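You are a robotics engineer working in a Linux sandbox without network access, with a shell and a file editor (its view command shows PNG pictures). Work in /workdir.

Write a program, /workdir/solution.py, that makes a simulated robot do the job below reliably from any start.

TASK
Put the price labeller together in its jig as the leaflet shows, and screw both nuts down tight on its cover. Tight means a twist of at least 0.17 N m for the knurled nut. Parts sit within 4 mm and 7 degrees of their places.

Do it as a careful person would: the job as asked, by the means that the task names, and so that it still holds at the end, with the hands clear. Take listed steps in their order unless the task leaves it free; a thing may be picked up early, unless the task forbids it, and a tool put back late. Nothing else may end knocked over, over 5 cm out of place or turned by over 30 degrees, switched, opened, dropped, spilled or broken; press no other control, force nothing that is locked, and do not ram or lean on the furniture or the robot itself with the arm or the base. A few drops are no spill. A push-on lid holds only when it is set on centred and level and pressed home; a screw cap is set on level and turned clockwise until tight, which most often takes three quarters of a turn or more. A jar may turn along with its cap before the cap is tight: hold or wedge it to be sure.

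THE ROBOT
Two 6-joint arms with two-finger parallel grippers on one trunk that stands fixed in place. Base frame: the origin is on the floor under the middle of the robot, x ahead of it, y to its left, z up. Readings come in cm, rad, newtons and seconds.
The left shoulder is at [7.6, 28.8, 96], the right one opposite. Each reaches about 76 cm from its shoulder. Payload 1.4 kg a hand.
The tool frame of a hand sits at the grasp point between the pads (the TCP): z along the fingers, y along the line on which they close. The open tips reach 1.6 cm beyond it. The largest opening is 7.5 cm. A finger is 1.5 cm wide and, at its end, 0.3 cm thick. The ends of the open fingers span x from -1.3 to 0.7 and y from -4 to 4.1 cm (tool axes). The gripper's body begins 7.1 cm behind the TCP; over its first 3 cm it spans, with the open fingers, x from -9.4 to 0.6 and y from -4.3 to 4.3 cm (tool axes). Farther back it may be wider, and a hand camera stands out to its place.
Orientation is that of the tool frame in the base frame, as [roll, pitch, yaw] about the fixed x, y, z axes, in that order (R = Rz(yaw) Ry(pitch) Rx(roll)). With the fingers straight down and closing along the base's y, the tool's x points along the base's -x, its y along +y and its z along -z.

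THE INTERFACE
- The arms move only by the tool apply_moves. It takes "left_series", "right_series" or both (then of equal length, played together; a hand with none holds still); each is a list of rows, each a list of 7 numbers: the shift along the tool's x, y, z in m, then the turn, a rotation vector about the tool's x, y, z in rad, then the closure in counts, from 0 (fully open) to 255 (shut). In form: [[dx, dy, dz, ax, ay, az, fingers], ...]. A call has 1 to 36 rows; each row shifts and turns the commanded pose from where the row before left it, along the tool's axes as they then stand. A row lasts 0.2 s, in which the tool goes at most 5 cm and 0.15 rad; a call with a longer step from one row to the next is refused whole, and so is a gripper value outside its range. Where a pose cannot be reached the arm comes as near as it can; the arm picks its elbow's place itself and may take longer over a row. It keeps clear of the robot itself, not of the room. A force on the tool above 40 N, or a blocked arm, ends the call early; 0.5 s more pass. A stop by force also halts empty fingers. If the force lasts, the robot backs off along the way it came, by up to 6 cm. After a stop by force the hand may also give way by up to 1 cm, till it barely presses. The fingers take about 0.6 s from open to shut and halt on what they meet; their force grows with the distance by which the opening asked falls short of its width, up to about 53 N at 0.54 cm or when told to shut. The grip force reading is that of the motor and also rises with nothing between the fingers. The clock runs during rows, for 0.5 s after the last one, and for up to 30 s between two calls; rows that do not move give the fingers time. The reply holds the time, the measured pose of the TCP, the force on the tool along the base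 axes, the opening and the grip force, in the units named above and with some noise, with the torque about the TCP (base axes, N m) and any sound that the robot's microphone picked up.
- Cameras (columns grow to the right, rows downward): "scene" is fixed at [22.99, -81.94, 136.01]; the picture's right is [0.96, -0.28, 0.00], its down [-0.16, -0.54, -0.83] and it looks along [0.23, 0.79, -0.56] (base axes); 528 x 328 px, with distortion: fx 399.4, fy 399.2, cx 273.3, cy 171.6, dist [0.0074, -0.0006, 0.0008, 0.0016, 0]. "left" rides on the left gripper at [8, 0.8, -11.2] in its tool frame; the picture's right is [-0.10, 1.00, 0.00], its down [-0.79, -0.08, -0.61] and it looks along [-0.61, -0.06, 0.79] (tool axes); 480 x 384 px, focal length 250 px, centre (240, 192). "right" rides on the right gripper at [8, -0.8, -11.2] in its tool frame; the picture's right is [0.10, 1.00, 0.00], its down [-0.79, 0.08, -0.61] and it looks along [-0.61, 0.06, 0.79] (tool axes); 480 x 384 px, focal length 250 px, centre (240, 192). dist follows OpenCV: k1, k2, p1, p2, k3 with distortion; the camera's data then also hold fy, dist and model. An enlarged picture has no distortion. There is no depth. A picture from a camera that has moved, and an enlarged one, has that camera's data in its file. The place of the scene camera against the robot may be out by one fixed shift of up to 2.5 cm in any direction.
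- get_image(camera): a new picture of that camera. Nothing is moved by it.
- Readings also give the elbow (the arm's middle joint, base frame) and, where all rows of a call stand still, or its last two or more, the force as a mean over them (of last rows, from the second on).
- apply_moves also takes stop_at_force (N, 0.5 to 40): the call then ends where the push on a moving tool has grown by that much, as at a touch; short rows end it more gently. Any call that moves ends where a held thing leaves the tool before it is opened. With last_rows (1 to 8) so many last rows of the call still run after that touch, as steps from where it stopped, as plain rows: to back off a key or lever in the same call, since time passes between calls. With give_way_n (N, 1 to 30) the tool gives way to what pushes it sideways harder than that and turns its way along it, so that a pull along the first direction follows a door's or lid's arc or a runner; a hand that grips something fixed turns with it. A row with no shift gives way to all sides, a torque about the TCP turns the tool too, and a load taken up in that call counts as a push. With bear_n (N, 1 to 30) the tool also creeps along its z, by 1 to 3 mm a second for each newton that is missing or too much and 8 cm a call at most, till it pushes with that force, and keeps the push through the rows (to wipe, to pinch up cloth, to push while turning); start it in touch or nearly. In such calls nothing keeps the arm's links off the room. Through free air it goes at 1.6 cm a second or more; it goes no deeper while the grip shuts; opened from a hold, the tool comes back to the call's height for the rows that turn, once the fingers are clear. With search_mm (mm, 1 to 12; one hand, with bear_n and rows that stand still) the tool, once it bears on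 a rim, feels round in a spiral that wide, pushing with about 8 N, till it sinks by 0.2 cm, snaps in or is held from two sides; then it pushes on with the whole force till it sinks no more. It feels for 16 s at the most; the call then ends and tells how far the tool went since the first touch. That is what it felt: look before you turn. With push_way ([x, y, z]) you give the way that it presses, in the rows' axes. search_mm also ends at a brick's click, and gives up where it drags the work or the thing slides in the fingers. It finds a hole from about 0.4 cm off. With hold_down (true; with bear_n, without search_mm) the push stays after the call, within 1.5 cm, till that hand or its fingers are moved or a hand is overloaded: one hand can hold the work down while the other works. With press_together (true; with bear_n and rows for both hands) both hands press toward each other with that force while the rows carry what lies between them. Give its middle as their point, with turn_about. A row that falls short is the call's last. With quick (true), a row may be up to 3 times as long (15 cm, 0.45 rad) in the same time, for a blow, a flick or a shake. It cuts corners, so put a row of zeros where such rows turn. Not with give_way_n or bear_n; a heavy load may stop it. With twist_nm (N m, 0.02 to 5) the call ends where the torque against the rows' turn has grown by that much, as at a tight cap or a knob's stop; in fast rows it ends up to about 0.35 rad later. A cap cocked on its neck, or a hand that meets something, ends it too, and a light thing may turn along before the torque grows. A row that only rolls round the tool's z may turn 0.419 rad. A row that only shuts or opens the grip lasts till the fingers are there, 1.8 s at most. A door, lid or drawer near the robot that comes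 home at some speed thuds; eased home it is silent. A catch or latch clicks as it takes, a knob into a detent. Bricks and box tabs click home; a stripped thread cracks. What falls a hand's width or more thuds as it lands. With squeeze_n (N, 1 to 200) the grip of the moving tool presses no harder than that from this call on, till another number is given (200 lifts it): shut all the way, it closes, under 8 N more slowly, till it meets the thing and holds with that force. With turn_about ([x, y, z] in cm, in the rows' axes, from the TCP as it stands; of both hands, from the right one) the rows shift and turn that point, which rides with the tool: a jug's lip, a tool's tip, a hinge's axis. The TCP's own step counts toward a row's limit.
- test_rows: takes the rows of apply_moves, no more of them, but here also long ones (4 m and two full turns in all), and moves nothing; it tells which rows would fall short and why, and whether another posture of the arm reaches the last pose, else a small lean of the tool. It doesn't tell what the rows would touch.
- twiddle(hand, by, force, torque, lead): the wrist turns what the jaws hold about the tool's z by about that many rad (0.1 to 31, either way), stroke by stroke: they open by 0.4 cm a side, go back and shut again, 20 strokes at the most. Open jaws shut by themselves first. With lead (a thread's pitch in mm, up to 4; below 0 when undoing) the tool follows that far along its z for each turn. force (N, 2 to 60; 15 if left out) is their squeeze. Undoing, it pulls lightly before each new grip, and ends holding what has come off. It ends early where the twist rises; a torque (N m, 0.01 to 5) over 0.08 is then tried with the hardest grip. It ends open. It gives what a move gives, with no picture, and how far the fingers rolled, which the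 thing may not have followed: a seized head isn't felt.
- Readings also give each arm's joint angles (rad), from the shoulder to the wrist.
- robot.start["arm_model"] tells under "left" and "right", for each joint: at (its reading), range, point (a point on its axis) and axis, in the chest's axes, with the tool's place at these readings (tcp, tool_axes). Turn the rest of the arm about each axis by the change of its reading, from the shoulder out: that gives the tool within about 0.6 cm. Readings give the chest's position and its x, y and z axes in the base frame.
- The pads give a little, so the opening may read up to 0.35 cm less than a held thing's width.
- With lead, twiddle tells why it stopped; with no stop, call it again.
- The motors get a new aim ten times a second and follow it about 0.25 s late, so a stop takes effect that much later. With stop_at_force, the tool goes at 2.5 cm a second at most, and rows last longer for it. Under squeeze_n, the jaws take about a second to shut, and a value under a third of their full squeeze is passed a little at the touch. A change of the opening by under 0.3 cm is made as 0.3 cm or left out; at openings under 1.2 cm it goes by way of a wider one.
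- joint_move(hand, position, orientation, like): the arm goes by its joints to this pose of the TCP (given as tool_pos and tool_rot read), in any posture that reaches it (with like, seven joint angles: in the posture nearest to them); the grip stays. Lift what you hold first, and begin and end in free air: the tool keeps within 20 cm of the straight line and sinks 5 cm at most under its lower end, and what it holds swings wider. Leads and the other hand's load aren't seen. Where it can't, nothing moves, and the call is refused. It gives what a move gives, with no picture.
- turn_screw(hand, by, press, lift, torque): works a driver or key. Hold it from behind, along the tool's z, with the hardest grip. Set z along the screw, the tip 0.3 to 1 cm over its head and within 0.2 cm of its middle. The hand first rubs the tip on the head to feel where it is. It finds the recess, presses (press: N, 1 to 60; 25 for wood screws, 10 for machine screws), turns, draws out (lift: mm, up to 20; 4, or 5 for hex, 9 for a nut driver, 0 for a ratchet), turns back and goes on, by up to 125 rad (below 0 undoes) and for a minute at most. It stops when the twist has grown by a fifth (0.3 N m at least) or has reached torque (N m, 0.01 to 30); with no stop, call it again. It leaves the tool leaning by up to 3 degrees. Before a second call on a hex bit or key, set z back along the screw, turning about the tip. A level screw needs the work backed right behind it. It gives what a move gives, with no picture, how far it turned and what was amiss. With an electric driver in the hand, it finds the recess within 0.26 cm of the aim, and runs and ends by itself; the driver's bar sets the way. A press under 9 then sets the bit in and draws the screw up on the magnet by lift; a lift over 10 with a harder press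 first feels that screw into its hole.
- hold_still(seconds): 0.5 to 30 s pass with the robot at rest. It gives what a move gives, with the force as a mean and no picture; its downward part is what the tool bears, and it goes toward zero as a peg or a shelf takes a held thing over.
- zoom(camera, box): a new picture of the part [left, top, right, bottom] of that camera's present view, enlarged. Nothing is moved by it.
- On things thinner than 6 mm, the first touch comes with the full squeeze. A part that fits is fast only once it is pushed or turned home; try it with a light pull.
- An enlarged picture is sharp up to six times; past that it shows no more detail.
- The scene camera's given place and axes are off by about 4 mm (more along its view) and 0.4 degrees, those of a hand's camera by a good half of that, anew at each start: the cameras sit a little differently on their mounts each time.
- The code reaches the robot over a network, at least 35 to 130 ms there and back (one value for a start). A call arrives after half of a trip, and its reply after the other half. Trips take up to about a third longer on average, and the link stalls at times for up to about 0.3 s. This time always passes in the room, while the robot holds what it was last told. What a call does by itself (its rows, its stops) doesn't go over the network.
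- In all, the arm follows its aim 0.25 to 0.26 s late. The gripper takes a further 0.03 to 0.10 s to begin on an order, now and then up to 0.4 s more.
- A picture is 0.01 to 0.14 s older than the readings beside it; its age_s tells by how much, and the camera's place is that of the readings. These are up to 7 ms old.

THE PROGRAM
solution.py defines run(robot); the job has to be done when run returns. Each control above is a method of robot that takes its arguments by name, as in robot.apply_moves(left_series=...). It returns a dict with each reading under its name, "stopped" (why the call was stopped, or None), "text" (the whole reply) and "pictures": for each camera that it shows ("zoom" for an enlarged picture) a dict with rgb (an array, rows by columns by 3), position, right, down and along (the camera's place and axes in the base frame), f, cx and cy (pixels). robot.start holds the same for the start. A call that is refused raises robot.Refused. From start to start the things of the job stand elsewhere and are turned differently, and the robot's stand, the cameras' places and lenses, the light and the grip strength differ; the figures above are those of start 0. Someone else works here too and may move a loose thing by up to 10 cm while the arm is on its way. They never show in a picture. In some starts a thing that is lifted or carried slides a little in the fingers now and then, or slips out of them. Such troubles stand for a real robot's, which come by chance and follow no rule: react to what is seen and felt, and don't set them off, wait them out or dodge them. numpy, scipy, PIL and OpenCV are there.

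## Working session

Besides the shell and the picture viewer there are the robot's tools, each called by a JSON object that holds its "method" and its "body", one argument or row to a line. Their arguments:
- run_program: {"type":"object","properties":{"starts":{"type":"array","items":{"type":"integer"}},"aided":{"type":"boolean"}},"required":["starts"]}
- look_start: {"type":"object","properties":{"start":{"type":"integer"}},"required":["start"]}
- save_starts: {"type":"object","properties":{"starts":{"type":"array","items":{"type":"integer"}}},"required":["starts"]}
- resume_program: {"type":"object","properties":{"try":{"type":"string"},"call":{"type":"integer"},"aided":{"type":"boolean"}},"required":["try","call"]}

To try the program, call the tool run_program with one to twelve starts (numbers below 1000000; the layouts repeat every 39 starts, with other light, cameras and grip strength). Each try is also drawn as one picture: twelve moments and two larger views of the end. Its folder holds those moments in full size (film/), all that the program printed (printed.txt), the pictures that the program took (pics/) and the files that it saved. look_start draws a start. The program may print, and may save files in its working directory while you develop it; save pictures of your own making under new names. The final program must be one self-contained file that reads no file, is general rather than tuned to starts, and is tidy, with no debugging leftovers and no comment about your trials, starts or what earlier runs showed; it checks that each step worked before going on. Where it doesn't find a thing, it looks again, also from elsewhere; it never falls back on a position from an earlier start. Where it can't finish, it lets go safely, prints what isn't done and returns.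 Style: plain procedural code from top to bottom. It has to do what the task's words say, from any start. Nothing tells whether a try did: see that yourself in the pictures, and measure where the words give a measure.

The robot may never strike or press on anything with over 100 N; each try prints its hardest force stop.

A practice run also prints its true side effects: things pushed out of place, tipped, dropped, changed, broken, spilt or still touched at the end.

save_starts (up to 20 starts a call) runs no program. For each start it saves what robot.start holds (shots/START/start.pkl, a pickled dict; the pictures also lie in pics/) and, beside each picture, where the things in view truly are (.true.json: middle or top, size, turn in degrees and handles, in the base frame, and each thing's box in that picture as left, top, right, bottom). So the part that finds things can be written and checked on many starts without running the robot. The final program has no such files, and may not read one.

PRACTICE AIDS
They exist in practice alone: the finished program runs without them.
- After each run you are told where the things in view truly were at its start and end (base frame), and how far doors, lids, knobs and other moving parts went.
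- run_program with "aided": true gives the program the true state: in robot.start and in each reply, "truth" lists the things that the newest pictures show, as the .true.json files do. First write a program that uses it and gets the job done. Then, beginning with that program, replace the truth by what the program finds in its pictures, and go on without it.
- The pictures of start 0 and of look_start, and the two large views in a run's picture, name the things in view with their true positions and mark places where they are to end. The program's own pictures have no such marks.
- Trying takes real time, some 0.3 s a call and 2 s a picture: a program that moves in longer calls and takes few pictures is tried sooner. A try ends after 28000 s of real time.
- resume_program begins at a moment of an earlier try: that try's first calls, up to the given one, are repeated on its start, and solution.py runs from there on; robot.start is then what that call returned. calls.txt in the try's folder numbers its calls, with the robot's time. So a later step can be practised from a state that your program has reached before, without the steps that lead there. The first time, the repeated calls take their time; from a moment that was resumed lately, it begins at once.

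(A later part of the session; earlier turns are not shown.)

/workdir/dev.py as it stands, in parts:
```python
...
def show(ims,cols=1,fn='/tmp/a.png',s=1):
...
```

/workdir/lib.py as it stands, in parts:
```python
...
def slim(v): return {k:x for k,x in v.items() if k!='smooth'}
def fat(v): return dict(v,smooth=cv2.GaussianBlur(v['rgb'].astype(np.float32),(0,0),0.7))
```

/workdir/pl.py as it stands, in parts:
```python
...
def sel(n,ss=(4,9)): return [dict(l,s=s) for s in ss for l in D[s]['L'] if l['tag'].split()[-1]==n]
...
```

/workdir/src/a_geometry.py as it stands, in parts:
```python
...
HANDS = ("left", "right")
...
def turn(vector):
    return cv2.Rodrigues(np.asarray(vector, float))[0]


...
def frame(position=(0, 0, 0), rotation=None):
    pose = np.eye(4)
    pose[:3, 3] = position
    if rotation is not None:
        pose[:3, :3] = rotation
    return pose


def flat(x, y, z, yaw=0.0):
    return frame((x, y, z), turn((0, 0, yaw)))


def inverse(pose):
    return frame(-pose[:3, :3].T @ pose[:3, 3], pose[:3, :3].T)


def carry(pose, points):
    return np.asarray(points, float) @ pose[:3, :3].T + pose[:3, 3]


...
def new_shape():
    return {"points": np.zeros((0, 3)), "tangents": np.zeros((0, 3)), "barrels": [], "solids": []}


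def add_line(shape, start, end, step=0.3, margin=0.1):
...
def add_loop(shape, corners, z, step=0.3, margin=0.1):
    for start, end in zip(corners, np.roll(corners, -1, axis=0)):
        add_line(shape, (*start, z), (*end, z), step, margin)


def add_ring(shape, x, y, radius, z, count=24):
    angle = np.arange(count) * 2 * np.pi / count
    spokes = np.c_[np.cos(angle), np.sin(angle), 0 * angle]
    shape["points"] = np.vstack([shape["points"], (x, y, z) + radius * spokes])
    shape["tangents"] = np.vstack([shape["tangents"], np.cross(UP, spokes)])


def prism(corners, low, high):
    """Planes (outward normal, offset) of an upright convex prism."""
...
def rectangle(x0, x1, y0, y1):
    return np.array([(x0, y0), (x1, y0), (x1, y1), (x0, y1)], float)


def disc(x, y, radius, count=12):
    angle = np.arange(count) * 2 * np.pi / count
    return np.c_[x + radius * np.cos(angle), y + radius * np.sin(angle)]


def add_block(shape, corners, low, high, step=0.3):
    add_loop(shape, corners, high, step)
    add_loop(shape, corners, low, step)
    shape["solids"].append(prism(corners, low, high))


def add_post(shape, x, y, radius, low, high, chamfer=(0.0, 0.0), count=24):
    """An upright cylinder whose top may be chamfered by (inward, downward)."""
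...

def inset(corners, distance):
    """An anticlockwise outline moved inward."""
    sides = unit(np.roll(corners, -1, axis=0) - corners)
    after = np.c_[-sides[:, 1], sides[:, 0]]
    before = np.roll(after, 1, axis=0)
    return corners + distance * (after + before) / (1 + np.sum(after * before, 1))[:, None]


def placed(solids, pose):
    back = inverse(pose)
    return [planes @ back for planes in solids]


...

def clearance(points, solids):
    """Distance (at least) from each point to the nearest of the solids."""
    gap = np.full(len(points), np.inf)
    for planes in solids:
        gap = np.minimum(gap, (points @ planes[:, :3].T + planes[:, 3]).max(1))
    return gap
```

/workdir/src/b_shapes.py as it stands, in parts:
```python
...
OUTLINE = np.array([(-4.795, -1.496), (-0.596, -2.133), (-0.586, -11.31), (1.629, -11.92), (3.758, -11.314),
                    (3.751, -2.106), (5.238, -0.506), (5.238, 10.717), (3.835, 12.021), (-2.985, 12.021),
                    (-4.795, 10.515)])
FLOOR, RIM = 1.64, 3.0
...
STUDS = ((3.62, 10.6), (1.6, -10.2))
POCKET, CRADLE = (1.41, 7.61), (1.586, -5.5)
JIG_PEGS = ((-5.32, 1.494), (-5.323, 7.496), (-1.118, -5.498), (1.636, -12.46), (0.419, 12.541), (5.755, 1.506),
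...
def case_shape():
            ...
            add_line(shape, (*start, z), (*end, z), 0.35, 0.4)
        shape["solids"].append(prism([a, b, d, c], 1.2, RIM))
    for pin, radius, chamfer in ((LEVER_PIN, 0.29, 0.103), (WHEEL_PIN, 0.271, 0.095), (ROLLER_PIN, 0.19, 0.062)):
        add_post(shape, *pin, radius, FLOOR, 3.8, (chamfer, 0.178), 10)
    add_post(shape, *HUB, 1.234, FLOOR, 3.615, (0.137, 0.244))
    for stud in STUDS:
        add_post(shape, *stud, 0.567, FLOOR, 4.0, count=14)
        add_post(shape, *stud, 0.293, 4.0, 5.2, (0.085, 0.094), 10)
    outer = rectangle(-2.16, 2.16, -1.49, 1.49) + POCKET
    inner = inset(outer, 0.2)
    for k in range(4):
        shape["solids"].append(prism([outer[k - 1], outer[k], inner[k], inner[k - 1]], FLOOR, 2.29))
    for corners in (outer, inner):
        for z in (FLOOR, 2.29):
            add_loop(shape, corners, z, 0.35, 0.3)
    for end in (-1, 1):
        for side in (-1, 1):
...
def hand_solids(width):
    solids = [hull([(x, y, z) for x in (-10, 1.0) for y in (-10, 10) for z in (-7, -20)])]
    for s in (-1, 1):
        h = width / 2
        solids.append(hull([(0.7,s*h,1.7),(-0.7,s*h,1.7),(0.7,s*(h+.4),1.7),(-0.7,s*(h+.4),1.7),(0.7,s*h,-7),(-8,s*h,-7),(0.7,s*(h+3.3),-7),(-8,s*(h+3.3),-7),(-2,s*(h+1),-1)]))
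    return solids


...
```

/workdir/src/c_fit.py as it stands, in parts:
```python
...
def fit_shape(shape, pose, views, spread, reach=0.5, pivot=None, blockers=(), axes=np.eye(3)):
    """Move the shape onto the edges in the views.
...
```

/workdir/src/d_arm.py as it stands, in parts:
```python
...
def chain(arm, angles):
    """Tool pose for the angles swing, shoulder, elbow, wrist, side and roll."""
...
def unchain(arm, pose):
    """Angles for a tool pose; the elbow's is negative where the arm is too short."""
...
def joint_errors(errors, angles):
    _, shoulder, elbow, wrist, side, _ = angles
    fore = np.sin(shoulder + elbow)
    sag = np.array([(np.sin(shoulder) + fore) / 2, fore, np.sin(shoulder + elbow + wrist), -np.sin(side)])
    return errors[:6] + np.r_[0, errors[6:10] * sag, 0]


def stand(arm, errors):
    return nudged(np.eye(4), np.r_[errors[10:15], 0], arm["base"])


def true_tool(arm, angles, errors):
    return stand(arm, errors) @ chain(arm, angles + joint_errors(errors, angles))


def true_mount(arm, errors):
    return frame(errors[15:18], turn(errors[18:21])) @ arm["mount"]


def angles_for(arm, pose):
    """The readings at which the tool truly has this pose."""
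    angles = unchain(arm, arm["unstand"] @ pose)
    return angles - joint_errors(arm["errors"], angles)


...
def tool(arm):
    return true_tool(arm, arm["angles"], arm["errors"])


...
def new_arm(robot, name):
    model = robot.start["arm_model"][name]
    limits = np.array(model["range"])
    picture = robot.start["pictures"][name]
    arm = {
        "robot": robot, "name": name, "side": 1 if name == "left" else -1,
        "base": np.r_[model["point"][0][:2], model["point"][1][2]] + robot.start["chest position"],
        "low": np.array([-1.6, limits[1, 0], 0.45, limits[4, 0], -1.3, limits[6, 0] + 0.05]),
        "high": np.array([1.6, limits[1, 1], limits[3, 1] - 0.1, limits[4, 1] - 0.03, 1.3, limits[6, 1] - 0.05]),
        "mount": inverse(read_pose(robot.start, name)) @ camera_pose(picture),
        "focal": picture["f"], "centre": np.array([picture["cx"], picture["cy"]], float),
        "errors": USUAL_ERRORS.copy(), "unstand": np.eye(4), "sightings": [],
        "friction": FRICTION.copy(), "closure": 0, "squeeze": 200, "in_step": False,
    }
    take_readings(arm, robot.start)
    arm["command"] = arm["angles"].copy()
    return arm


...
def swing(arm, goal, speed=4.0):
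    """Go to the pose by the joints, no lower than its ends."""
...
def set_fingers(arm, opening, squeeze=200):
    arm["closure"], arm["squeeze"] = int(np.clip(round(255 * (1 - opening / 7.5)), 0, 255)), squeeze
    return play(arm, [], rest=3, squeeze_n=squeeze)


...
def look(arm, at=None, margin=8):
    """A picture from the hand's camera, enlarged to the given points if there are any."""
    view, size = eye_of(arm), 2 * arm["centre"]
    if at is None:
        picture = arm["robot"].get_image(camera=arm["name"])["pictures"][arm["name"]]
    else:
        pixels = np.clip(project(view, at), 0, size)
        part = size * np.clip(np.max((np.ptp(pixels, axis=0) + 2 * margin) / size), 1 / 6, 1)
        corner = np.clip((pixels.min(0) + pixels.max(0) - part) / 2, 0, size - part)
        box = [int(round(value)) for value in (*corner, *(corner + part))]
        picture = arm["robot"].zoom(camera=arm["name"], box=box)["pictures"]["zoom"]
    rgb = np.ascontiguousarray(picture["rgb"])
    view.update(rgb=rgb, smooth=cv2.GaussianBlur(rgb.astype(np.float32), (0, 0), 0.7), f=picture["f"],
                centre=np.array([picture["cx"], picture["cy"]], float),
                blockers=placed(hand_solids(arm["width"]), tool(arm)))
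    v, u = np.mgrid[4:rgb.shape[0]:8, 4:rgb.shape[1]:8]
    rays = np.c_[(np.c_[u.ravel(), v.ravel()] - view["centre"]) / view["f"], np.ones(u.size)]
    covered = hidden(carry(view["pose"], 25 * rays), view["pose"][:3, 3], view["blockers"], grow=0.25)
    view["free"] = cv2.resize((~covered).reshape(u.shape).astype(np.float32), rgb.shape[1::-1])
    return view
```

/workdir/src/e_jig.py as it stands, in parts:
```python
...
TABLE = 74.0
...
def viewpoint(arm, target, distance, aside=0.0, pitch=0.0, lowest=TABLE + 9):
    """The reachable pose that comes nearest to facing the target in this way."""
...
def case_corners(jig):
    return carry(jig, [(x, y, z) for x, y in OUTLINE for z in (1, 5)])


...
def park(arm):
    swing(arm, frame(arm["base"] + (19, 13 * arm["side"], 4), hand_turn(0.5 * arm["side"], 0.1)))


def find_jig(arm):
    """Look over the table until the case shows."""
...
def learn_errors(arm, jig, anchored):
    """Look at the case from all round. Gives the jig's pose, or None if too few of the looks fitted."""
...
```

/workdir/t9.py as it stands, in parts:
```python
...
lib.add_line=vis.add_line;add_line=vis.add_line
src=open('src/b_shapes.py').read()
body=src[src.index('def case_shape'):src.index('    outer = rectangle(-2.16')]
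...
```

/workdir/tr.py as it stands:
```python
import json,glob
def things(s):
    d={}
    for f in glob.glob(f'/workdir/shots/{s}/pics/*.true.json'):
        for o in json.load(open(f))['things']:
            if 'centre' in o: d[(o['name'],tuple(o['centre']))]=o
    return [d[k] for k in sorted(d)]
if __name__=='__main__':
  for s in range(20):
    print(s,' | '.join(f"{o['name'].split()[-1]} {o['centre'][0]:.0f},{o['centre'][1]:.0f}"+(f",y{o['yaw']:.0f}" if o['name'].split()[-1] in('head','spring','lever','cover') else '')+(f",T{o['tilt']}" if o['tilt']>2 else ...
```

View /tmp/a.png

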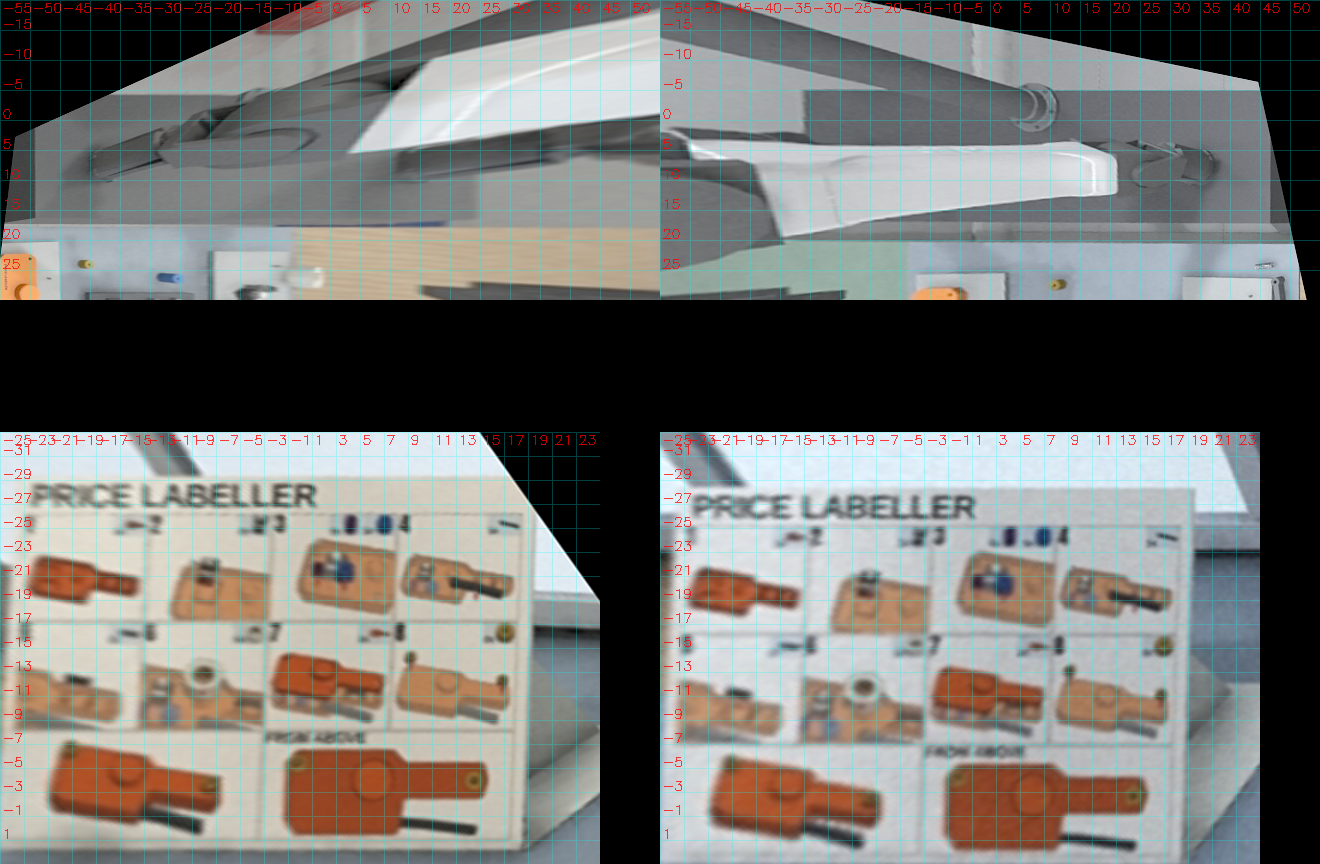

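```bash
cd /workdir; python - <<'E'
s=open('src/a_geometry.py').read()
s=s.replace('''"barrels": [], "solids": []}''','''"barrels": [], "solids": [], "paint": {}}''')
s=s.replace('''def inset(corners, distance):''','''def add_paint(shape, colour, places, z):
    shape["paint"][colour] = np.vstack([shape["paint"].get(colour, np.zeros((0, 3))), [(*at, z) for at in places]])


def hull(points):
    return np.unique(ConvexHull(np.array(points, float)).equations.round(6), axis=0)


def inset(corners, distance):''')
s=s[:s.index('def clearance(points')]+'''def clearance(points, solids):
    """How far the points stay from the solids, at least."""
    if not len(points) or not len(solids):
        return np.inf
    planes = np.vstack(solids)
    firsts = np.cumsum([0] + [len(solid) for solid in solids[:-1]])
    return np.maximum.reduceat(planes[:, :3] @ points.T + planes[:, 3:], firsts, axis=0).min()

'''
open('src/a_geometry.py','w').write(s)
s=open('src/b_shapes.py').read()
s=s.replace('POCKET, CRADLE = (1.41, 7.61), (1.586, -5.5)','POCKET, CRADLE = (1.41, 7.69), (1.594, -5.495)')
s=s[:s.index('    outer = rectangle(-2.16')]+'''    outer = rectangle(-2.186, 2.186, -1.595, 1.595) + POCKET
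    lip = inset(outer, 0.232)
    for k in range(4):
        shape["solids"].append(prism([outer[k - 1], outer[k], lip[k], lip[k - 1]], FLOOR, 2.28))
    for corners, z in ((outer, 2.28), (lip, 2.28), (outer, 1.67), (inset(outer, 0.37), 1.67)):
        add_loop(shape, corners, z, 0.35, 0.3)
    add_cradle(shape, CRADLE, FLOOR, 3.38)
    return shape


def add_cradle(shape, middle, low, high):
    for end in (-1, 1):
        for side in (-1, 1):
            add_block(shape, rectangle(0.68, 0.98, 1.18, 1.83) * (side, end) + middle, low, high - 0.1)
        shape["solids"].append(prism(rectangle(-0.68, 0.68, 1.18, 1.83) * (1, end) + middle, low, high - 0.78))
        add_block(shape, rectangle(-0.625, 0.625, 2.13, 2.43) * (1, end) + middle, low, high)


# ---------------------------------------------------------------- the parts (frames: as they sit in the case, z from below)

def ring_shape(radius, height, hole, colour):
    shape = new_shape()
    add_post(shape, 0, 0, radius, 0, height, count=48)
    add_ring(shape, 0, 0, hole, height, 20)
    add_paint(shape, colour, disc(0, 0, 0.4 * hole + 0.6 * radius), height)
    return shape


def roll_shape():
    shape = ring_shape(2.793, 2.18, 1.486, "pale")
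    add_ring(shape, 0, 0, 1.3, 2.18, 20)
    add_paint(shape, "brown", disc(0, 0, 1.36), 2.18)
    return shape


def head_shape():
    shape = new_shape()
    add_block(shape, rectangle(-1.77, 1.77, -1.175, 1.175), 0.03, 1.57, 0.2)
    shape["barrels"] += [(x, y, 0.1, 0.1, 1.47) for x, y in rectangle(-1.67, 1.67, -1.075, 1.075)]
    add_post(shape, 0.882, 0, 0.658, 1.57, 2.165)
    add_loop(shape, rectangle(-1.38, -0.451, -1.046, 1.046), 1.57, 0.2)
    add_paint(shape, "dark", [(x, y) for x in (-0.15, 0.7, 1.45) for y in (-0.92, 0.92)] + [(-0.15, 0), (-1.6, 0)], 1.57)
    add_paint(shape, "dark", rectangle(-1.78, 1.78, -1.18, 1.18) * 0.99, 0.8)
    add_paint(shape, "pale", disc(0.882, 0, 0.3, 6), 2.165)
    return shape


def lever_shape():
    shape = new_shape()
    add_post(shape, 0, 0, 0.898, 0, 1.96, count=30)
    add_ring(shape, 0, 0, 0.35, 1.96, 16)
    back = np.array([(0.496, -0.8), (0.221, -5.0), (-0.482, -11.03)])
    front = np.array([(-0.58, -0.8), (-0.879, -4.96), (-1.6, -10.75)])
    for z in (0.02, 1.94):
        add_line(shape, (*back[2], z), (*front[2], z), 0.1, 0.35)
    for k in (0, 1):
        for side in (back, front):
            for z in (0.02, 1.94):
                add_line(shape, (*side[k], z), (*side[k + 1], z), 0.3, 0.15 + 0.2 * k)
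        shape["solids"].append(prism([back[k], back[k + 1], front[k + 1], front[k]], 0.02, 1.94))
        add_paint(shape, "grey", np.linspace(back[k] + front[k], back[k + 1] + front[k + 1], 7)[:-1] / 2, 1.94)
    return shape


def spring_shape():
    shape = new_shape()
    shape["rod"] = (0.56, 1.93, 0.6)
    for y in (-2, -1, 0, 1, 2):
        around = disc(0, 0.6, 0.6, 8)
        shape["points"] = np.vstack([shape["points"], np.insert(around, 1, y, axis=1)])
    shape["solids"].append(hull(shape["points"]))
    add_paint(shape, "coil", [(x, y) for x in (-0.25, 0.25) for y in np.linspace(-1.6, 1.6, 7)], 0.6)
    add_paint(shape, "plain", [(x, y) for x in (-0.95, 0.95) for y in (-1.6, -0.5, 0.5, 1.6)] + [(0, -2.5), (0, 2.5)], 0.6)
    return shape


def cover_shape():
    shape = new_shape()
    for z in (0.09, 1.245):
        add_loop(shape, inset(OUTLINE, -0.016), z, 0.4, 0.45)
    shape["solids"] += [prism(OUTLINE[[0, 1, 5, 6, 7, 8, 9, 10]], 0, 1.245), prism(OUTLINE[1:6], 0, 1.245)]
    add_post(shape, 1.62, 1.69, 2.504, 1.245, 2.5, (0.2, 0.21), 36)
    for stud in STUDS:
        add_ring(shape, *stud, 0.33, 1.245, 14)
    add_paint(shape, "orange", inset(OUTLINE, 0.8), 1.245)
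    return shape


# ---------------------------------------------------------------- what else stands on the table, and the hand

def board_shape(pegs):
    shape = new_shape()
    add_block(shape, rectangle(-15, 15, -10, 10), 0, 0.78, 1.0)
    for x, y, radius in pegs:
        add_post(shape, x, y, radius, 0.8, 1.7, count=8)
    add_paint(shape, "pale", [(x, y) for x in np.linspace(-14, 14, 6) for y in (-9, 9)], 0.8)
    return shape


def parts_board_shape():
    shape = board_shape([(-11.3, 5.4, 0.25), (2.8, -5, 0.2), (10.2, -5, 0.25), (9.8, 4.5, 1.2)])
    add_cradle(shape, (-5.2, -0.3), 0.8, 2.4)
    return shape


def leaflet_shape():
    shape = new_shape()
    face = np.array([(0, -21, 0), (0, 21, 0), (14, 21, 26.5), (14, -21, 26.5)])
    for start, end in zip(face, np.roll(face, -1, axis=0)):
        add_line(shape, start, end, 1.2)
    shape["solids"].append(hull(np.vstack([face, face * (0, 1, 0) + (19.3, 0, 0)])))
    return shape


def finger_corners(side, opening):
    """Corners of a finger's cross-sections, from its tip backward."""
    return [[(x, side * (opening / 2 + y), z) for x in (far, 0.7) for y in (0, thick)]
            for z, far, thick in ((1.6, -0.45, 0.24), (-1.2, -3.7, 0.66), (-3.8, -7.6, 1.75), (-6.5, -9.6, 2.9))]


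def hand_shape(opening):
    shape = new_shape()
    for side in (-1, 1):
        sections = np.array(finger_corners(side, opening))
        for near, far, step in zip(sections, sections[1:], (0.3, 1, 1.5)):
            shape["solids"].append(hull(np.vstack([near, far])))
            for start, end in zip(near, far):
                add_line(shape, start, end, step, 0)
        add_line(shape, sections[0, 0], sections[0, 2], 0.25, 0)
    bodies = ([(x, y, z) for x in (-9.6, 0.8) for y in (-4.4, 4.4) for z in (-6.5, -10)],
              [(x, y, z) for x, y in disc(-4.4, 0, 3.6, 8) for z in (-10, -20)],
              [(x, y, z) for x, z in ((8.7, -10.65), (10.3, -12), (9, -13.8), (7.1, -12.3)) for y in (-2.3, 2.3)])
    shape["points"] = np.vstack([shape["points"], *bodies])
    shape["solids"] += [hull(body) for body in bodies]
    return shape


def fingertips_shape(opening):
    """The edges of the fingers that the hand's own camera sees."""
    shape = new_shape()
    for side in (-1, 1):
        tip, inner, outer = ([(0.7, side * (opening / 2 + y), z) for y, z in line] for line in (
            ((0.03, 1.56), (0.2, 1.58)), ((0, 1.35), (0, -1.2)), ((0.24, 1.35), (0.65, -1.15), (1.38, -2.95))))
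        for start, end, step in ((*tip, 0.02), (*inner, 0.2), (*outer[:2], 0.12), (*outer[1:], 0.12)):
            add_line(shape, start, end, step, 0.02)
    return shape


CASE, LEAFLET = case_shape(), leaflet_shape()
BOARDS = parts_board_shape(), board_shape([(-5, 6.3, 0.25), (5, 6.3, 0.25)])
SHAPES = {"print head": head_shape(), "ink roller": ring_shape(0.748, 2.0, 0.304, "purple"),
          "feed wheel": ring_shape(1.279, 1.98, 0.401, "blue"), "lever": lever_shape(), "spring": spring_shape(),
          "label roll": roll_shape(), "cover": cover_shape(), "nut": ring_shape(1.175, 1.193, 0.389, "yellow")}
'''
open('src/b_shapes.py','w').write(s)
s=open('src/d_arm.py').read()
s=s.replace('placed(hand_solids(arm["width"]), tool(arm))','placed(hand_shape(arm["width"])["solids"][:-1], tool(arm))')
s=s.replace('''    return stand(arm, errors) @ chain(arm, angles + joint_errors(errors, angles))''','''    return stand(arm, errors) @ chain(arm, angles + joint_errors(errors, angles)) @ frame(arm["pads"])''')
s=s.replace('''    return frame(errors[15:18], turn(errors[18:21])) @ arm["mount"]''','''    return frame(errors[15:18] - arm["pads"], turn(errors[18:21])) @ arm["mount"]''')
s=s.replace('''unchain(arm, arm["unstand"] @ pose)''','''unchain(arm, arm["unstand"] @ pose @ frame(-arm["pads"]))''')
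s=s.replace('''"unstand": np.eye(4), "sightings": [],''','''"unstand": np.eye(4), "pads": np.zeros(3), "sightings": [],''')
open('src/d_arm.py','w').write(s)
E
cat >> src/e_jig.py <<'E'


def sight_fingers(arm):
    """Set the tool's frame on the fingertips as the camera sees them."""
    shape = fingertips_shape(arm["width"])
    view = dict(look(arm, carry(tool(arm), shape["points"])), blockers=[])
    pose, score, _ = fit_shape(shape, tool(arm), [view], [0.12, 0.12, 0.12, 1e-4, 1e-4, 1e-4], 0.3)
    if score > 0.6:
        arm["pads"] += (inverse(tool(arm)) @ pose)[:3, 3]
E
python - <<'E'
from pl import *
for l in sel('ownz'):
    if l['width']>2:
        v=dict(fat(l['view']),blockers=[]);p,s,n=fit_shape(fingertips_shape(l['width']),l['tool'],[v],[.12]*3+[1e-4]*3,.3);print(l['s'],l['hand'],l['width'],(inverse(l['tool'])@p)[:3,3],round(s,2))
E
cat > devboot.py <<'E'
from lib import *
from tr import things
NAMES={'roll':'label roll','wheel':'feed wheel','roller':'ink roller','head':'print head','spring':'spring','lever':'lever','cover':'cover','nut':'nut'}
def boot(robot):
    arms={h:new_arm(robot,h) for h in HANDS}
    for a in arms.values(): park(a)
    jig=None
    for h in HANDS:
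        a=arms[h];own=find_jig(a);jig=learn_errors(a,own if jig is None else jig,jig is not None);park(a);sight_fingers(a)
    return arms,jig
E
cat > solution.py <<'E'
import sys; sys.path.insert(0,'/workdir')
from devboot import *
def run(robot):
    s=int(os.getcwd().split('start')[-1])
    arms,jig=boot(robot);print([(len(a['sightings']),a['pads']) for a in arms.values()])
    L=[];T={}
    def rec(a,tag,at,**k):
        v=look(a,at);L.append(dict(tag=tag,hand=a['name'],view=slim(v),tool=tool(a),width=a['width'],**k))
    def box(c,r): return c+np.array([(x,y,z) for x in(-r,r) for y in(-r,r) for z in(-1,1)])
    for h in HANDS:
        a=arms[h];sd=a['side'];set_fingers(a,0)
        def tr():
            for t in robot.get_image(camera=h)['truth']:
                if 'centre' in t: T[(t['name'],round(t['centre'][0]),round(t['centre'][1]))]=t
        c=carry(jig,(0,0,1));swing(a,viewpoint(a,c,30,0));rec(a,'jig',case_corners(jig),c=c)
        for x,y,d,r,tag in [(14,0,42,25,'leaflet'),(-3,30*sd,42,22,'board')]+[(x,y*sd,33,11,'window') for x,y in ((-15,0),(-15,19),(-15,38),(3,38),(20,38),(20,22),(3,19),(6,0))]:
            c=carry(jig,(x,y,1))
            if c[0]<30: c[0]=30
            G=viewpoint(a,c,d,0,-0.15,lowest=TABLE+12)
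            if G is None: print('none',x,y);continue
            if swing(a,G): print('stopped',x,y)
            rec(a,tag,box(c,r) if tag!='leaflet' else None,c=c)
            if tag!='window' or x==20: tr()
        tj=[t for t in T.values() if t['name']=='labeller jig'][0];W=jig@inverse(flat(*tj['centre'][:2],74))
        for t in things(s):
            n=t['name'].split()[-1]
            if n not in NAMES: continue
            c=carry(W,t['centre'])
            if (c[1]>-6)!=(h=='left'): continue
            big=max(t['size'])
            for aside,pitch in ((0.7,0),(-.7,.35)):
                G=viewpoint(a,c,21 if big<13 else 32,aside,pitch,lowest=81)
                if G is None: continue
                if swing(a,G): print('stopped',n)
                rec(a,n,box(c,big/2+1.5),c=c,true=t)
        park(a)
    pickle.dump(dict(L=L,jig=jig,W=W,T=list(T.values()),arms={h:{k:v for k,v in a.items() if k!='robot'} for h,a in arms.items()}),open('L.pkl','wb'))
E
```

```text
4 left 7.49 [0.007 0.008 0.044] 0.72
4 left 4.99 [0.051 0.    0.004] 0.71
4 left 3.0 [ 0.084  0.005 -0.023] 0.7
4 right 7.49 [0.016 0.007 0.031] 0.7
4 right 4.99 [0.056 0.002 0.007] 0.72
4 right 3.0 [ 0.093 -0.001 -0.005] 0.71
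9 left 7.5 [ 0.097 -0.026 -0.083] 0.73
9 left 5.0 [ 0.117 -0.026  0.013] 0.66
9 left 3.0 [ 0.168 -0.022 -0.004] 0.65
9 right 7.5 [ 0.063 -0.001  0.073] 0.73
9 right 5.0 [ 0.095 -0.014  0.06 ] 0.65
9 right 3.0 [ 0.135 -0.024  0.033] 0.65
```

{"method": "run_program", "body": {
  "starts": [1,3,5,6,7,13,15,16],
  "aided": true
}}

```text
start 1: the program ran to its end; ended at 192 s after 146 calls; force stops 0; side effects: none; picture: runs/012_start1/film.png
truly, at the start (base frame, cm): label roll middle [30.2, 34.7, 75.1], turned 155.0 degrees; feed wheel middle [47.7, 39.8, 75.8], turned -62.0 degrees; ink roller middle [74.1, 29.6, 75.0], turned 89.0 degrees; print head middle [52.3, 32.8, 75.9], turned 127.0 degrees; return spring middle [39.8, 21.6, 75.4], turned 0.0 degrees; squeeze lever middle [49.5, 19.2, 75.0], turned -6.0 degrees; labeller cover middle [47.0, -30.3, 76.1], turned -3.0 degrees; knurled nut middle [61.9, -21.9, 75.4], turned -148.0 degrees; knurled nut middle [61.2, -14.5, 74.6], turned 145.0 degrees; cover board middle [47.2, -27.0, 74.8], turned -93.0 degrees; cistern block box middle [61.0, -48.5, 78.1], turned -86.0 degrees; yellow display tray left front ear middle [56.1, -63.9, 74.1], turned to 0.0 degrees (shut 90.0, open 0.0); labeller parts board middle [48.5, 31.0, 75.2], turned -90.0 degrees; bleach ticket middle [53.6, 62.2, 77.1], turned -90.0 degrees
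truly, at the end (base frame, cm): label roll middle [30.2, 34.7, 75.1], turned 155.0 degrees; feed wheel middle [47.7, 39.8, 75.8], turned -62.0 degrees; ink roller middle [74.1, 29.6, 75.0], turned 89.0 degrees; print head middle [52.3, 32.8, 75.9], turned 127.0 degrees; return spring middle [39.8, 21.6, 75.4], turned 0.0 degrees; squeeze lever middle [49.5, 19.2, 75.0], turned -6.0 degrees; labeller cover middle [47.0, -30.3, 76.1], turned -3.0 degrees; knurled nut middle [61.9, -21.9, 75.4], turned -148.0 degrees; knurled nut middle [61.2, -14.5, 74.6], turned 145.0 degrees; labeller parts board middle [48.5, 31.0, 75.2], turned -90.0 degrees; cover board middle [47.2, -27.0, 74.8], turned -93.0 degrees; bleach ticket middle [53.6, 62.2, 77.1], turned -90.0 degrees; cistern block box middle [61.0, -48.5, 78.1], turned -86.0 degrees; toilet cleaner ticket middle [58.4, 62.2, 77.1], turned -90.0 degrees
truly, parts that move: yellow display tray left front ear turns from 90 (shut) to 0 (open) degrees: 0 at the start, 0 to 0 on the way, 0 at the end; yellow display tray left inner wall turns from 90 (shut) to 0 (open) degrees: 0 at the start, 0 to 0 on the way, 0 at the end; yellow display tray left wall top turns from 90 (shut) to 0 (open) degrees: 0 at the start, 0 to 0 on the way, 0 at the end; yellow display tray left outer wall turns from 90 (shut) to 0 (open) degrees: 0 at the start, 0 to 0 on the way, 0 at the end
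[(11, array([-0.031,  0.001,  0.041])), (11, array([0.019, 0.003, 0.013]))]

start 3: the program ran to its end; ended at 200 s after 146 calls; force stops 0; side effects: none; picture: runs/012_start3/film.png
truly, at the start (base frame, cm): label roll middle [38.6, 16.1, 75.9], turned 85.0 degrees; feed wheel middle [69.0, 29.5, 75.0], turned -59.0 degrees; ink roller middle [43.9, 19.3, 75.8], turned 87.0 degrees; print head middle [50.8, 22.9, 75.9], turned -167.0 degrees; return spring middle [35.4, 28.8, 75.4], turned 59.0 degrees; squeeze lever middle [29.3, 30.8, 75.0], turned 100.0 degrees; labeller cover middle [47.7, -36.7, 76.1], turned 180.0 degrees; knurled nut middle [49.5, -20.7, 74.6], turned 2.0 degrees; knurled nut middle [41.3, -23.8, 75.2], turned -64.0 degrees; labeller parts board middle [48.5, 26.0, 75.2], turned -90.0 degrees; labeller jig middle [51.0, -4.0, 75.2], turned -90.0 degrees; labeller case middle [51.2, -3.9, 77.3], turned -90.0 degrees; cover board middle [47.6, -34.5, 74.8], turned -93.0 degrees
truly, at the end (base frame, cm): label roll middle [38.6, 16.1, 75.9], turned 85.0 degrees; feed wheel middle [69.0, 29.5, 75.0], turned -59.0 degrees; ink roller middle [43.9, 19.3, 75.8], turned 87.0 degrees; print head middle [50.8, 22.9, 75.9], turned -167.0 degrees; squeeze lever middle [29.3, 30.8, 75.0], turned 100.0 degrees; labeller cover middle [47.7, -36.7, 76.1], turned 180.0 degrees; knurled nut middle [49.5, -20.7, 74.6], turned 2.0 degrees; knurled nut middle [41.3, -23.8, 75.2], turned -64.0 degrees; cover board middle [47.6, -34.5, 74.8], turned -93.0 degrees; labeller parts board middle [48.5, 26.0, 75.2], turned -90.0 degrees; bleach ticket middle [53.6, 57.2, 77.1], turned -90.0 degrees; toilet cleaner ticket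 middle [58.4, 57.2, 77.1], turned -90.0 degrees; cistern block box middle [61.0, -53.5, 78.1], turned -86.0 degrees; bathroom cleaner ticket middle [53.6, 66.8, 77.1], turned -90.0 degrees; ticket board middle [56.0, 62.0, 75.0], turned -90.0 degrees
truly, parts that move: yellow display tray left front ear turns from 90 (shut) to 0 (open) degrees: 0 at the start, 0 to 0 on the way, 0 at the end; yellow display tray left inner wall turns from 90 (shut) to 0 (open) degrees: 0 at the start, 0 to 0 on the way, 0 at the end; yellow display tray left wall top turns from 90 (shut) to 0 (open) degrees: 0 at the start, 0 to 0 on the way, 0 at the end; yellow display tray left outer wall turns from 90 (shut) to 0 (open) degrees: 0 at the start, 0 to 0 on the way, 0 at the end; yellow display tray left back ear turns from 90 (shut) to 0 (open) degrees: 0 at the start, 0 to 0 on the way, 0 at the end
[(11, array([-0.072, -0.022, -0.015])), (11, array([ 0.084, -0.01 ,  0.093]))]

start 5: the program ran to its end; ended at 198 s after 146 calls; force stops 0; side effects: none; picture: runs/012_start5/film.png
truly, at the start (base frame, cm): label roll middle [44.3, 21.8, 75.9], turned 147.0 degrees; feed wheel middle [35.7, 21.0, 75.0], turned -112.0 degrees; ink roller middle [37.0, 4.1, 75.0], turned 152.0 degrees; print head middle [51.8, 16.2, 75.9], turned 173.0 degrees; return spring middle [63.2, 10.4, 75.2], turned 86.0 degrees; squeeze lever middle [43.8, 32.6, 74.7], turned -6.0 degrees; labeller cover middle [53.4, -42.3, 76.1], turned 0.0 degrees; knurled nut middle [39.6, -21.9, 74.6], turned 177.0 degrees; knurled nut middle [67.6, -26.0, 74.6], turned -100.0 degrees; labeller jig middle [56.0, -9.0, 75.2], turned -90.0 degrees; labeller case middle [56.2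, -8.9, 77.3], turned -90.0 degrees; cover board middle [53.5, -39.0, 74.8], turned -90.0 degrees; bleach ticket middle [58.6, 52.2, 77.1], turned -90.0 degrees; bathroom cleaner ticket middle [58.6, 61.8, 77.1], turned -90.0 degrees; labeller parts board middle [53.5, 21.0, 75.2], turned -90.0 degrees; toilet cleaner ticket middle [63.4, 52.2, 77.1], turned -90.0 degrees
truly, at the end (base frame, cm): label roll middle [44.3, 21.8, 75.9], turned 147.0 degrees; feed wheel middle [35.7, 21.0, 75.0], turned -112.0 degrees; ink roller middle [37.0, 4.1, 75.0], turned 152.0 degrees; print head middle [51.8, 16.2, 75.9], turned 173.0 degrees; return spring middle [63.2, 10.4, 75.2], turned 86.0 degrees; squeeze lever middle [43.8, 32.6, 74.7], turned -6.0 degrees; labeller cover middle [53.4, -42.3, 76.1], turned 0.0 degrees; knurled nut middle [39.6, -21.9, 74.6], turned 177.0 degrees; knurled nut middle [67.6, -26.0, 74.6], turned -100.0 degrees; cover board middle [53.5, -39.0, 74.8], turned -90.0 degrees; bleach ticket middle [58.6, 52.2, 77.1], turned -90.0 degrees; labeller parts board middle [53.5, 21.0, 75.2], turned -90.0 degrees
truly, parts that move: yellow display tray left front ear turns from 90 (shut) to 0 (open) degrees: 0 at the start, 0 to 0 on the way, 0 at the end; yellow display tray left inner wall turns from 90 (shut) to 0 (open) degrees: 0 at the start, 0 to 0 on the way, 0 at the end; yellow display tray left wall top turns from 90 (shut) to 0 (open) degrees: 0 at the start, 0 to 0 on the way, 0 at the end; yellow display tray left outer wall turns from 90 (shut) to 0 (open) degrees: 0 at the start, 0 to 0 on the way, 0 at the end; yellow display tray left back ear turns from 90 (shut) to 0 (open) degrees: 0 at the start, 0 to 0 on the way, 0 at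 the end
[(11, array([-0.13 ,  0.004, -0.002])), (11, array([0.017, 0.007, 0.025]))]

start 6: the program ran to its end; ended at 197 s after 146 calls; force stops 0; side effects: none; picture: runs/012_start6/film.png
truly, at the start (base frame, cm): label roll middle [55.1, 18.7, 75.6], turned 27.0 degrees; feed wheel middle [25.3, 3.7, 75.0], turned -134.0 degrees; ink roller middle [52.3, -13.0, 75.0], turned 75.0 degrees; print head middle [41.8, 19.6, 75.9], turned 32.0 degrees; return spring middle [56.5, 30.4, 74.6], turned 64.0 degrees; squeeze lever middle [28.5, 31.5, 75.7], turned -85.0 degrees; labeller cover middle [37.9, -41.6, 76.1], turned 4.0 degrees; knurled nut middle [51.0, -29.1, 75.4], turned 86.0 degrees; knurled nut middle [28.1, -19.5, 74.6], turned 174.0 degrees; labeller parts board middle [38.5, 21.0, 75.2], turned -90.0 degrees; labeller case middle [41.2, -8.9, 77.3], turned -90.0 degrees; labeller jig middle [41.0, -9.0, 75.2], turned -90.0 degrees; cover board middle [37.8, -38.3, 74.8], turned -86.0 degrees; labeller leaflet middle [67.2, -8.2, 87.3], turned -90.0 degrees; small toilet cleaner bottle middle [56.6, 45.1, 82.9], turned 78.0 degrees
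truly, at the end (base frame, cm): label roll middle [55.1, 18.7, 75.6], turned 27.0 degrees; feed wheel middle [25.3, 3.7, 75.0], turned -134.0 degrees; ink roller middle [52.3, -13.0, 75.0], turned 75.0 degrees; squeeze lever middle [28.5, 31.5, 75.7], turned -85.0 degrees; labeller cover middle [37.9, -41.6, 76.1], turned 4.0 degrees; knurled nut middle [51.0, -29.1, 75.4], turned 86.0 degrees; knurled nut middle [28.1, -19.5, 74.6], turned 174.0 degrees; cover board middle [37.8, -38.3, 74.8], turned -86.0 degrees; labeller parts board middle [38.5, 21.0, 75.2], turned -90.0 degrees; cistern block box middle [51.0, -58.5, 78.1], turned -86.0 degrees; small bathroom cleaner bottle middle [64.4, 45.2, 82.9], turned -84.0 degrees; cistern block box middle [60.0, -58.0, 78.1], turned -96.0 degrees; small floor cleaner bottle middle [64.4, 54.0, 82.9], turned -78.0 degrees
truly, parts that move: yellow display tray left front ear turns from 90 (shut) to 0 (open) degrees: 0 at the start, 0 to 0 on the way, 0 at the end; yellow display tray left inner wall turns from 90 (shut) to 0 (open) degrees: 0 at the start, 0 to 0 on the way, 0 at the end; yellow display tray left wall top turns from 90 (shut) to 0 (open) degrees: 0 at the start, 0 to 0 on the way, 0 at the end; yellow display tray left outer wall turns from 90 (shut) to 0 (open) degrees: 0 at the start, 0 to 0 on the way, 0 at the end
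[(11, array([-0.023,  0.016,  0.074])), (11, array([ 0.01 , -0.006,  0.005]))]

start 7: the program ran to its end; ended at 204 s after 146 calls; force stops 0; side effects: none; picture: runs/012_start7/film.png
truly, at the start (base frame, cm): label roll middle [60.8, 43.3, 75.5], turned -17.0 degrees; feed wheel middle [48.5, 36.9, 75.8], turned -167.0 degrees; ink roller middle [41.3, 12.3, 75.0], turned 136.0 degrees; print head middle [55.5, 29.5, 75.9], turned 86.0 degrees; return spring middle [36.1, 16.9, 74.6], turned 58.0 degrees; squeeze lever middle [37.2, 30.3, 75.7], turned 32.0 degrees; labeller cover middle [51.5, -30.9, 76.1], turned 2.0 degrees; knurled nut middle [38.2, -1.1, 74.6], turned 71.0 degrees; knurled nut middle [64.6, -18.8, 75.4], turned -79.0 degrees; labeller parts board middle [53.5, 31.0, 75.2], turned -90.0 degrees; cover board middle [51.4, -27.6, 74.8], turned -88.0 degrees; labeller jig middle [56.0, 1.0, 75.2], turned -90.0 degrees; labeller case middle [56.2, 1.1, 77.3], turned -90.0 degrees
truly, at the end (base frame, cm): label roll middle [60.8, 43.3, 75.5], turned -17.0 degrees; feed wheel middle [48.5, 36.9, 75.8], turned -167.0 degrees; ink roller middle [41.3, 12.3, 75.0], turned 136.0 degrees; print head middle [55.5, 29.5, 75.9], turned 86.0 degrees; return spring middle [36.1, 16.9, 74.6], turned 58.0 degrees; squeeze lever middle [37.2, 30.3, 75.7], turned 32.0 degrees; labeller cover middle [51.5, -30.9, 76.1], turned 2.0 degrees; knurled nut middle [38.2, -1.1, 74.6], turned 71.0 degrees; knurled nut middle [64.6, -18.8, 75.4], turned -79.0 degrees; cover board middle [51.4, -27.6, 74.8], turned -88.0 degrees; labeller parts board middle [53.5, 31.0, 75.2], turned -90.0 degrees
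truly, parts that move: yellow display tray left front ear turns from 90 (shut) to 0 (open) degrees: 0 at the start, 0 to 0 on the way, 0 at the end; yellow display tray left inner wall turns from 90 (shut) to 0 (open) degrees: 0 at the start, 0 to 0 on the way, 0 at the end; yellow display tray left wall top turns from 90 (shut) to 0 (open) degrees: 0 at the start, 0 to 0 on the way, 0 at the end; yellow display tray left outer wall turns from 90 (shut) to 0 (open) degrees: 0 at the start, 0 to 0 on the way, 0 at the end
[(11, array([-0.09 ,  0.014, -0.057])), (11, array([0.075, 0.055, 0.027]))]

start 13: the program ran to its end; ended at 200 s after 146 calls; force stops 0; side effects: none; picture: runs/012_start13/film.png
truly, at the start (base frame, cm): label roll middle [43.0, 37.0, 75.7], turned 115.0 degrees; feed wheel middle [66.5, 4.3, 75.0], turned -138.0 degrees; ink roller middle [34.6, 36.4, 75.0], turned 132.0 degrees; print head middle [55.0, 30.5, 75.9], turned -90.0 degrees; return spring middle [42.2, 14.4, 75.0], turned 84.0 degrees; squeeze lever middle [64.4, 24.2, 75.8], turned -41.0 degrees; labeller cover middle [51.7, -35.8, 76.1], turned 136.0 degrees; knurled nut middle [44.0, -14.9, 74.6], turned 161.0 degrees; knurled nut middle [42.2, 1.8, 74.6], turned 99.0 degrees; labeller jig middle [56.0, -4.0, 75.2], turned -90.0 degrees; labeller case middle [56.2, -3.9, 77.3], turned -90.0 degrees; cover board middle [50.8, -33.8, 74.8], turned -84.0 degrees; bleach ticket middle [58.6, 57.2, 77.1], turned -90.0 degrees
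truly, at the end (base frame, cm): label roll middle [43.0, 37.0, 75.7], turned 115.0 degrees; feed wheel middle [66.5, 4.3, 75.0], turned -138.0 degrees; ink roller middle [34.6, 36.4, 75.0], turned 132.0 degrees; print head middle [55.0, 30.5, 75.9], turned -90.0 degrees; return spring middle [42.2, 14.4, 75.0], turned 84.0 degrees; squeeze lever middle [64.4, 24.2, 75.8], turned -41.0 degrees; labeller cover middle [51.7, -35.8, 76.1], turned 136.0 degrees; knurled nut middle [44.0, -14.9, 74.6], turned 161.0 degrees; knurled nut middle [42.2, 1.8, 74.6], turned 99.0 degrees; cover board middle [50.8, -33.8, 74.8], turned -84.0 degrees; labeller parts board middle [53.5, 26.0, 75.2], turned -90.0 degrees; bleach ticket middle [58.6, 57.2, 77.1], turned -90.0 degrees
truly, parts that move: yellow display tray left front ear turns from 90 (shut) to 0 (open) degrees: 0 at the start, 0 to 0 on the way, 0 at the end; yellow display tray left inner wall turns from 90 (shut) to 0 (open) degrees: 0 at the start, 0 to 0 on the way, 0 at the end; yellow display tray left wall top turns from 90 (shut) to 0 (open) degrees: 0 at the start, 0 to 0 on the way, 0 at the end; yellow display tray left outer wall turns from 90 (shut) to 0 (open) degrees: 0 at the start, 0 to 0 on the way, 0 at the end; yellow display tray left back ear turns from 90 (shut) to 0 (open) degrees: 0 at the start, 0 to 0 on the way, 0 at the end
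[(11, array([-0.041, -0.01 , -0.02 ])), (11, array([-0.052, -0.007, -0.028]))]

start 15: the program ran to its end; ended at 195 s after 146 calls; force stops 0; side effects: none; picture: runs/012_start15/film.png
truly, at the start (base frame, cm): label roll middle [74.2, 32.8, 75.1], turned 157.0 degrees; feed wheel middle [31.0, 7.1, 75.0], turned 3.0 degrees; ink roller middle [34.9, 15.2, 75.0], turned -61.0 degrees; print head middle [48.2, 35.5, 75.9], turned 92.0 degrees; return spring middle [33.9, 17.1, 74.6], turned -177.0 degrees; squeeze lever middle [43.6, 25.9, 75.8], turned -73.0 degrees; labeller cover middle [47.8, -33.1, 76.1], turned 2.0 degrees; knurled nut middle [35.2, -13.7, 74.6], turned 110.0 degrees; knurled nut middle [34.2, -25.2, 75.4], turned 167.0 degrees; labeller jig middle [51.0, 1.0, 75.2], turned -90.0 degrees; labeller case middle [51.2, 1.1, 77.3], turned -90.0 degrees; cover board middle [47.7, -29.8, 74.8], turned -88.0 degrees; labeller parts board middle [46.1, 34.0, 75.2], turned -91.0 degrees
truly, at the end (base frame, cm): label roll middle [74.2, 32.8, 75.1], turned 157.0 degrees; feed wheel middle [31.0, 7.1, 75.0], turned 3.0 degrees; ink roller middle [34.9, 15.2, 75.0], turned -61.0 degrees; print head middle [48.2, 35.5, 75.9], turned 92.0 degrees; return spring middle [33.9, 17.1, 74.6], turned -177.0 degrees; squeeze lever middle [43.6, 25.9, 75.8], turned -73.0 degrees; labeller cover middle [47.8, -33.1, 76.1], turned 2.0 degrees; knurled nut middle [35.2, -13.7, 74.6], turned 110.0 degrees; knurled nut middle [34.2, -25.2, 75.4], turned 167.0 degrees; labeller parts board middle [46.1, 34.0, 75.2], turned -91.0 degrees; cover board middle [47.7, -29.8, 74.8], turned -88.0 degrees; cistern block box middle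 [61.0, -48.5, 78.1], turned -86.0 degrees
truly, parts that move: yellow display tray left inner wall turns from 90 (shut) to 0 (open) degrees: 0 at the start, 0 to 0 on the way, 0 at the end; yellow display tray left front ear turns from 90 (shut) to 0 (open) degrees: 0 at the start, 0 to 0 on the way, 0 at the end; yellow display tray left wall top turns from 90 (shut) to 0 (open) degrees: 0 at the start, 0 to 0 on the way, 0 at the end; yellow display tray left outer wall turns from 90 (shut) to 0 (open) degrees: 0 at the start, 0 to 0 on the way, 0 at the end
[(11, array([-0.073, -0.025, -0.008])), (11, array([-0.037,  0.018, -0.018]))]

start 16: the program ran to its end; ended at 221 s after 146 calls; force stops 0; side effects: none; picture: runs/012_start16/film.png
truly, at the start (base frame, cm): label roll middle [70.7, 39.5, 75.1], turned 115.0 degrees; feed wheel middle [23.4, 7.3, 75.0], turned 137.0 degrees; ink roller middle [38.0, 35.9, 75.8], turned -130.0 degrees; print head middle [47.3, 31.6, 75.9], turned 95.0 degrees; return spring middle [59.8, 26.0, 74.6], turned -103.0 degrees; squeeze lever middle [24.3, 33.7, 75.0], turned 103.0 degrees; labeller cover middle [41.9, -32.5, 76.1], turned 6.0 degrees; knurled nut middle [40.3, -22.4, 75.4], turned -107.0 degrees; knurled nut middle [30.2, -3.6, 74.6], turned -80.0 degrees; labeller parts board middle [43.5, 31.0, 75.2], turned -90.0 degrees; labeller jig middle [46.0, 1.0, 75.2], turned -90.0 degrees; labeller case middle [46.2, 1.1, 77.3], turned -90.0 degrees; cover board middle [41.6, -29.2, 74.8], turned -84.0 degrees
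truly, at the end (base frame, cm): label roll middle [70.7, 39.5, 75.1], turned 115.0 degrees; feed wheel middle [23.4, 7.3, 75.0], turned 137.0 degrees; ink roller middle [38.0, 35.9, 75.8], turned -130.0 degrees; print head middle [47.3, 31.6, 75.9], turned 95.0 degrees; return spring middle [59.8, 26.0, 74.6], turned -103.0 degrees; squeeze lever middle [24.3, 33.7, 75.0], turned 103.0 degrees; labeller cover middle [41.9, -32.5, 76.1], turned 6.0 degrees; knurled nut middle [40.3, -22.4, 75.4], turned -107.0 degrees; knurled nut middle [30.2, -3.6, 74.6], turned -80.0 degrees; labeller parts board middle [43.5, 31.0, 75.2], turned -90.0 degrees; cover board middle [41.6, -29.2, 74.8], turned -84.0 degrees; bleach ticket middle [48.6, 62.2, 77.1], turned -90.0 degrees; cistern block box middle [56.0, -48.5, 78.1], turned -86.0 degrees; toilet cleaner ticket middle [53.4, 62.2, 77.1], turned -90.0 degrees; yellow display tray left front ear middle [51.1, -63.9, 74.1], turned to 0.0 degrees (shut 90.0, open 0.0); small toilet cleaner bottle middle [61.6, 55.1, 82.9], turned 78.0 degrees
truly, parts that move: yellow display tray left front ear turns from 90 (shut) to 0 (open) degrees: 0 at the start, 0 to 0 on the way, 0 at the end; yellow display tray left inner wall turns from 90 (shut) to 0 (open) degrees: 0 at the start, 0 to 0 on the way, 0 at the end; yellow display tray left wall top turns from 90 (shut) to 0 (open) degrees: 0 at the start, 0 to 0 on the way, 0 at the end; yellow display tray left outer wall turns from 90 (shut) to 0 (open) degrees: 0 at the start, 0 to 0 on the way, 0 at the end
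[(10, array([0.145, 0.004, 0.099])), (11, array([0.016, 0.007, 0.102]))]
```

```bash
cd /workdir
cat > sv.py <<'E'
from devboot import *
SS=(1,3,5,6,7,13,15,16)
def load(s):
    d=pickle.load(open(f'/workdir/runs/012_start{s}/L.pkl','rb'))
    for l in d['L']: l['view']=fat(l['view'])
    d['parts']=[(NAMES[t['name'].split()[-1]],carry(d['W'],t['centre']),t) for t in things(s) if t['name'].split()[-1] in NAMES]
    return d
E
python - <<'E'
from sv import *
d=load(5);ims=[l['view']['rgb'][::-1,::-1] for l in d['L'] if l['hand']=='left' and l['tag'] in('leaflet','board','window')]
ims+=[l['view']['rgb'][::-1,::-1] for l in d['L'] if l['tag']=='lever']
show(ims,4,s=.7)
E
```

```text
(no output)
```

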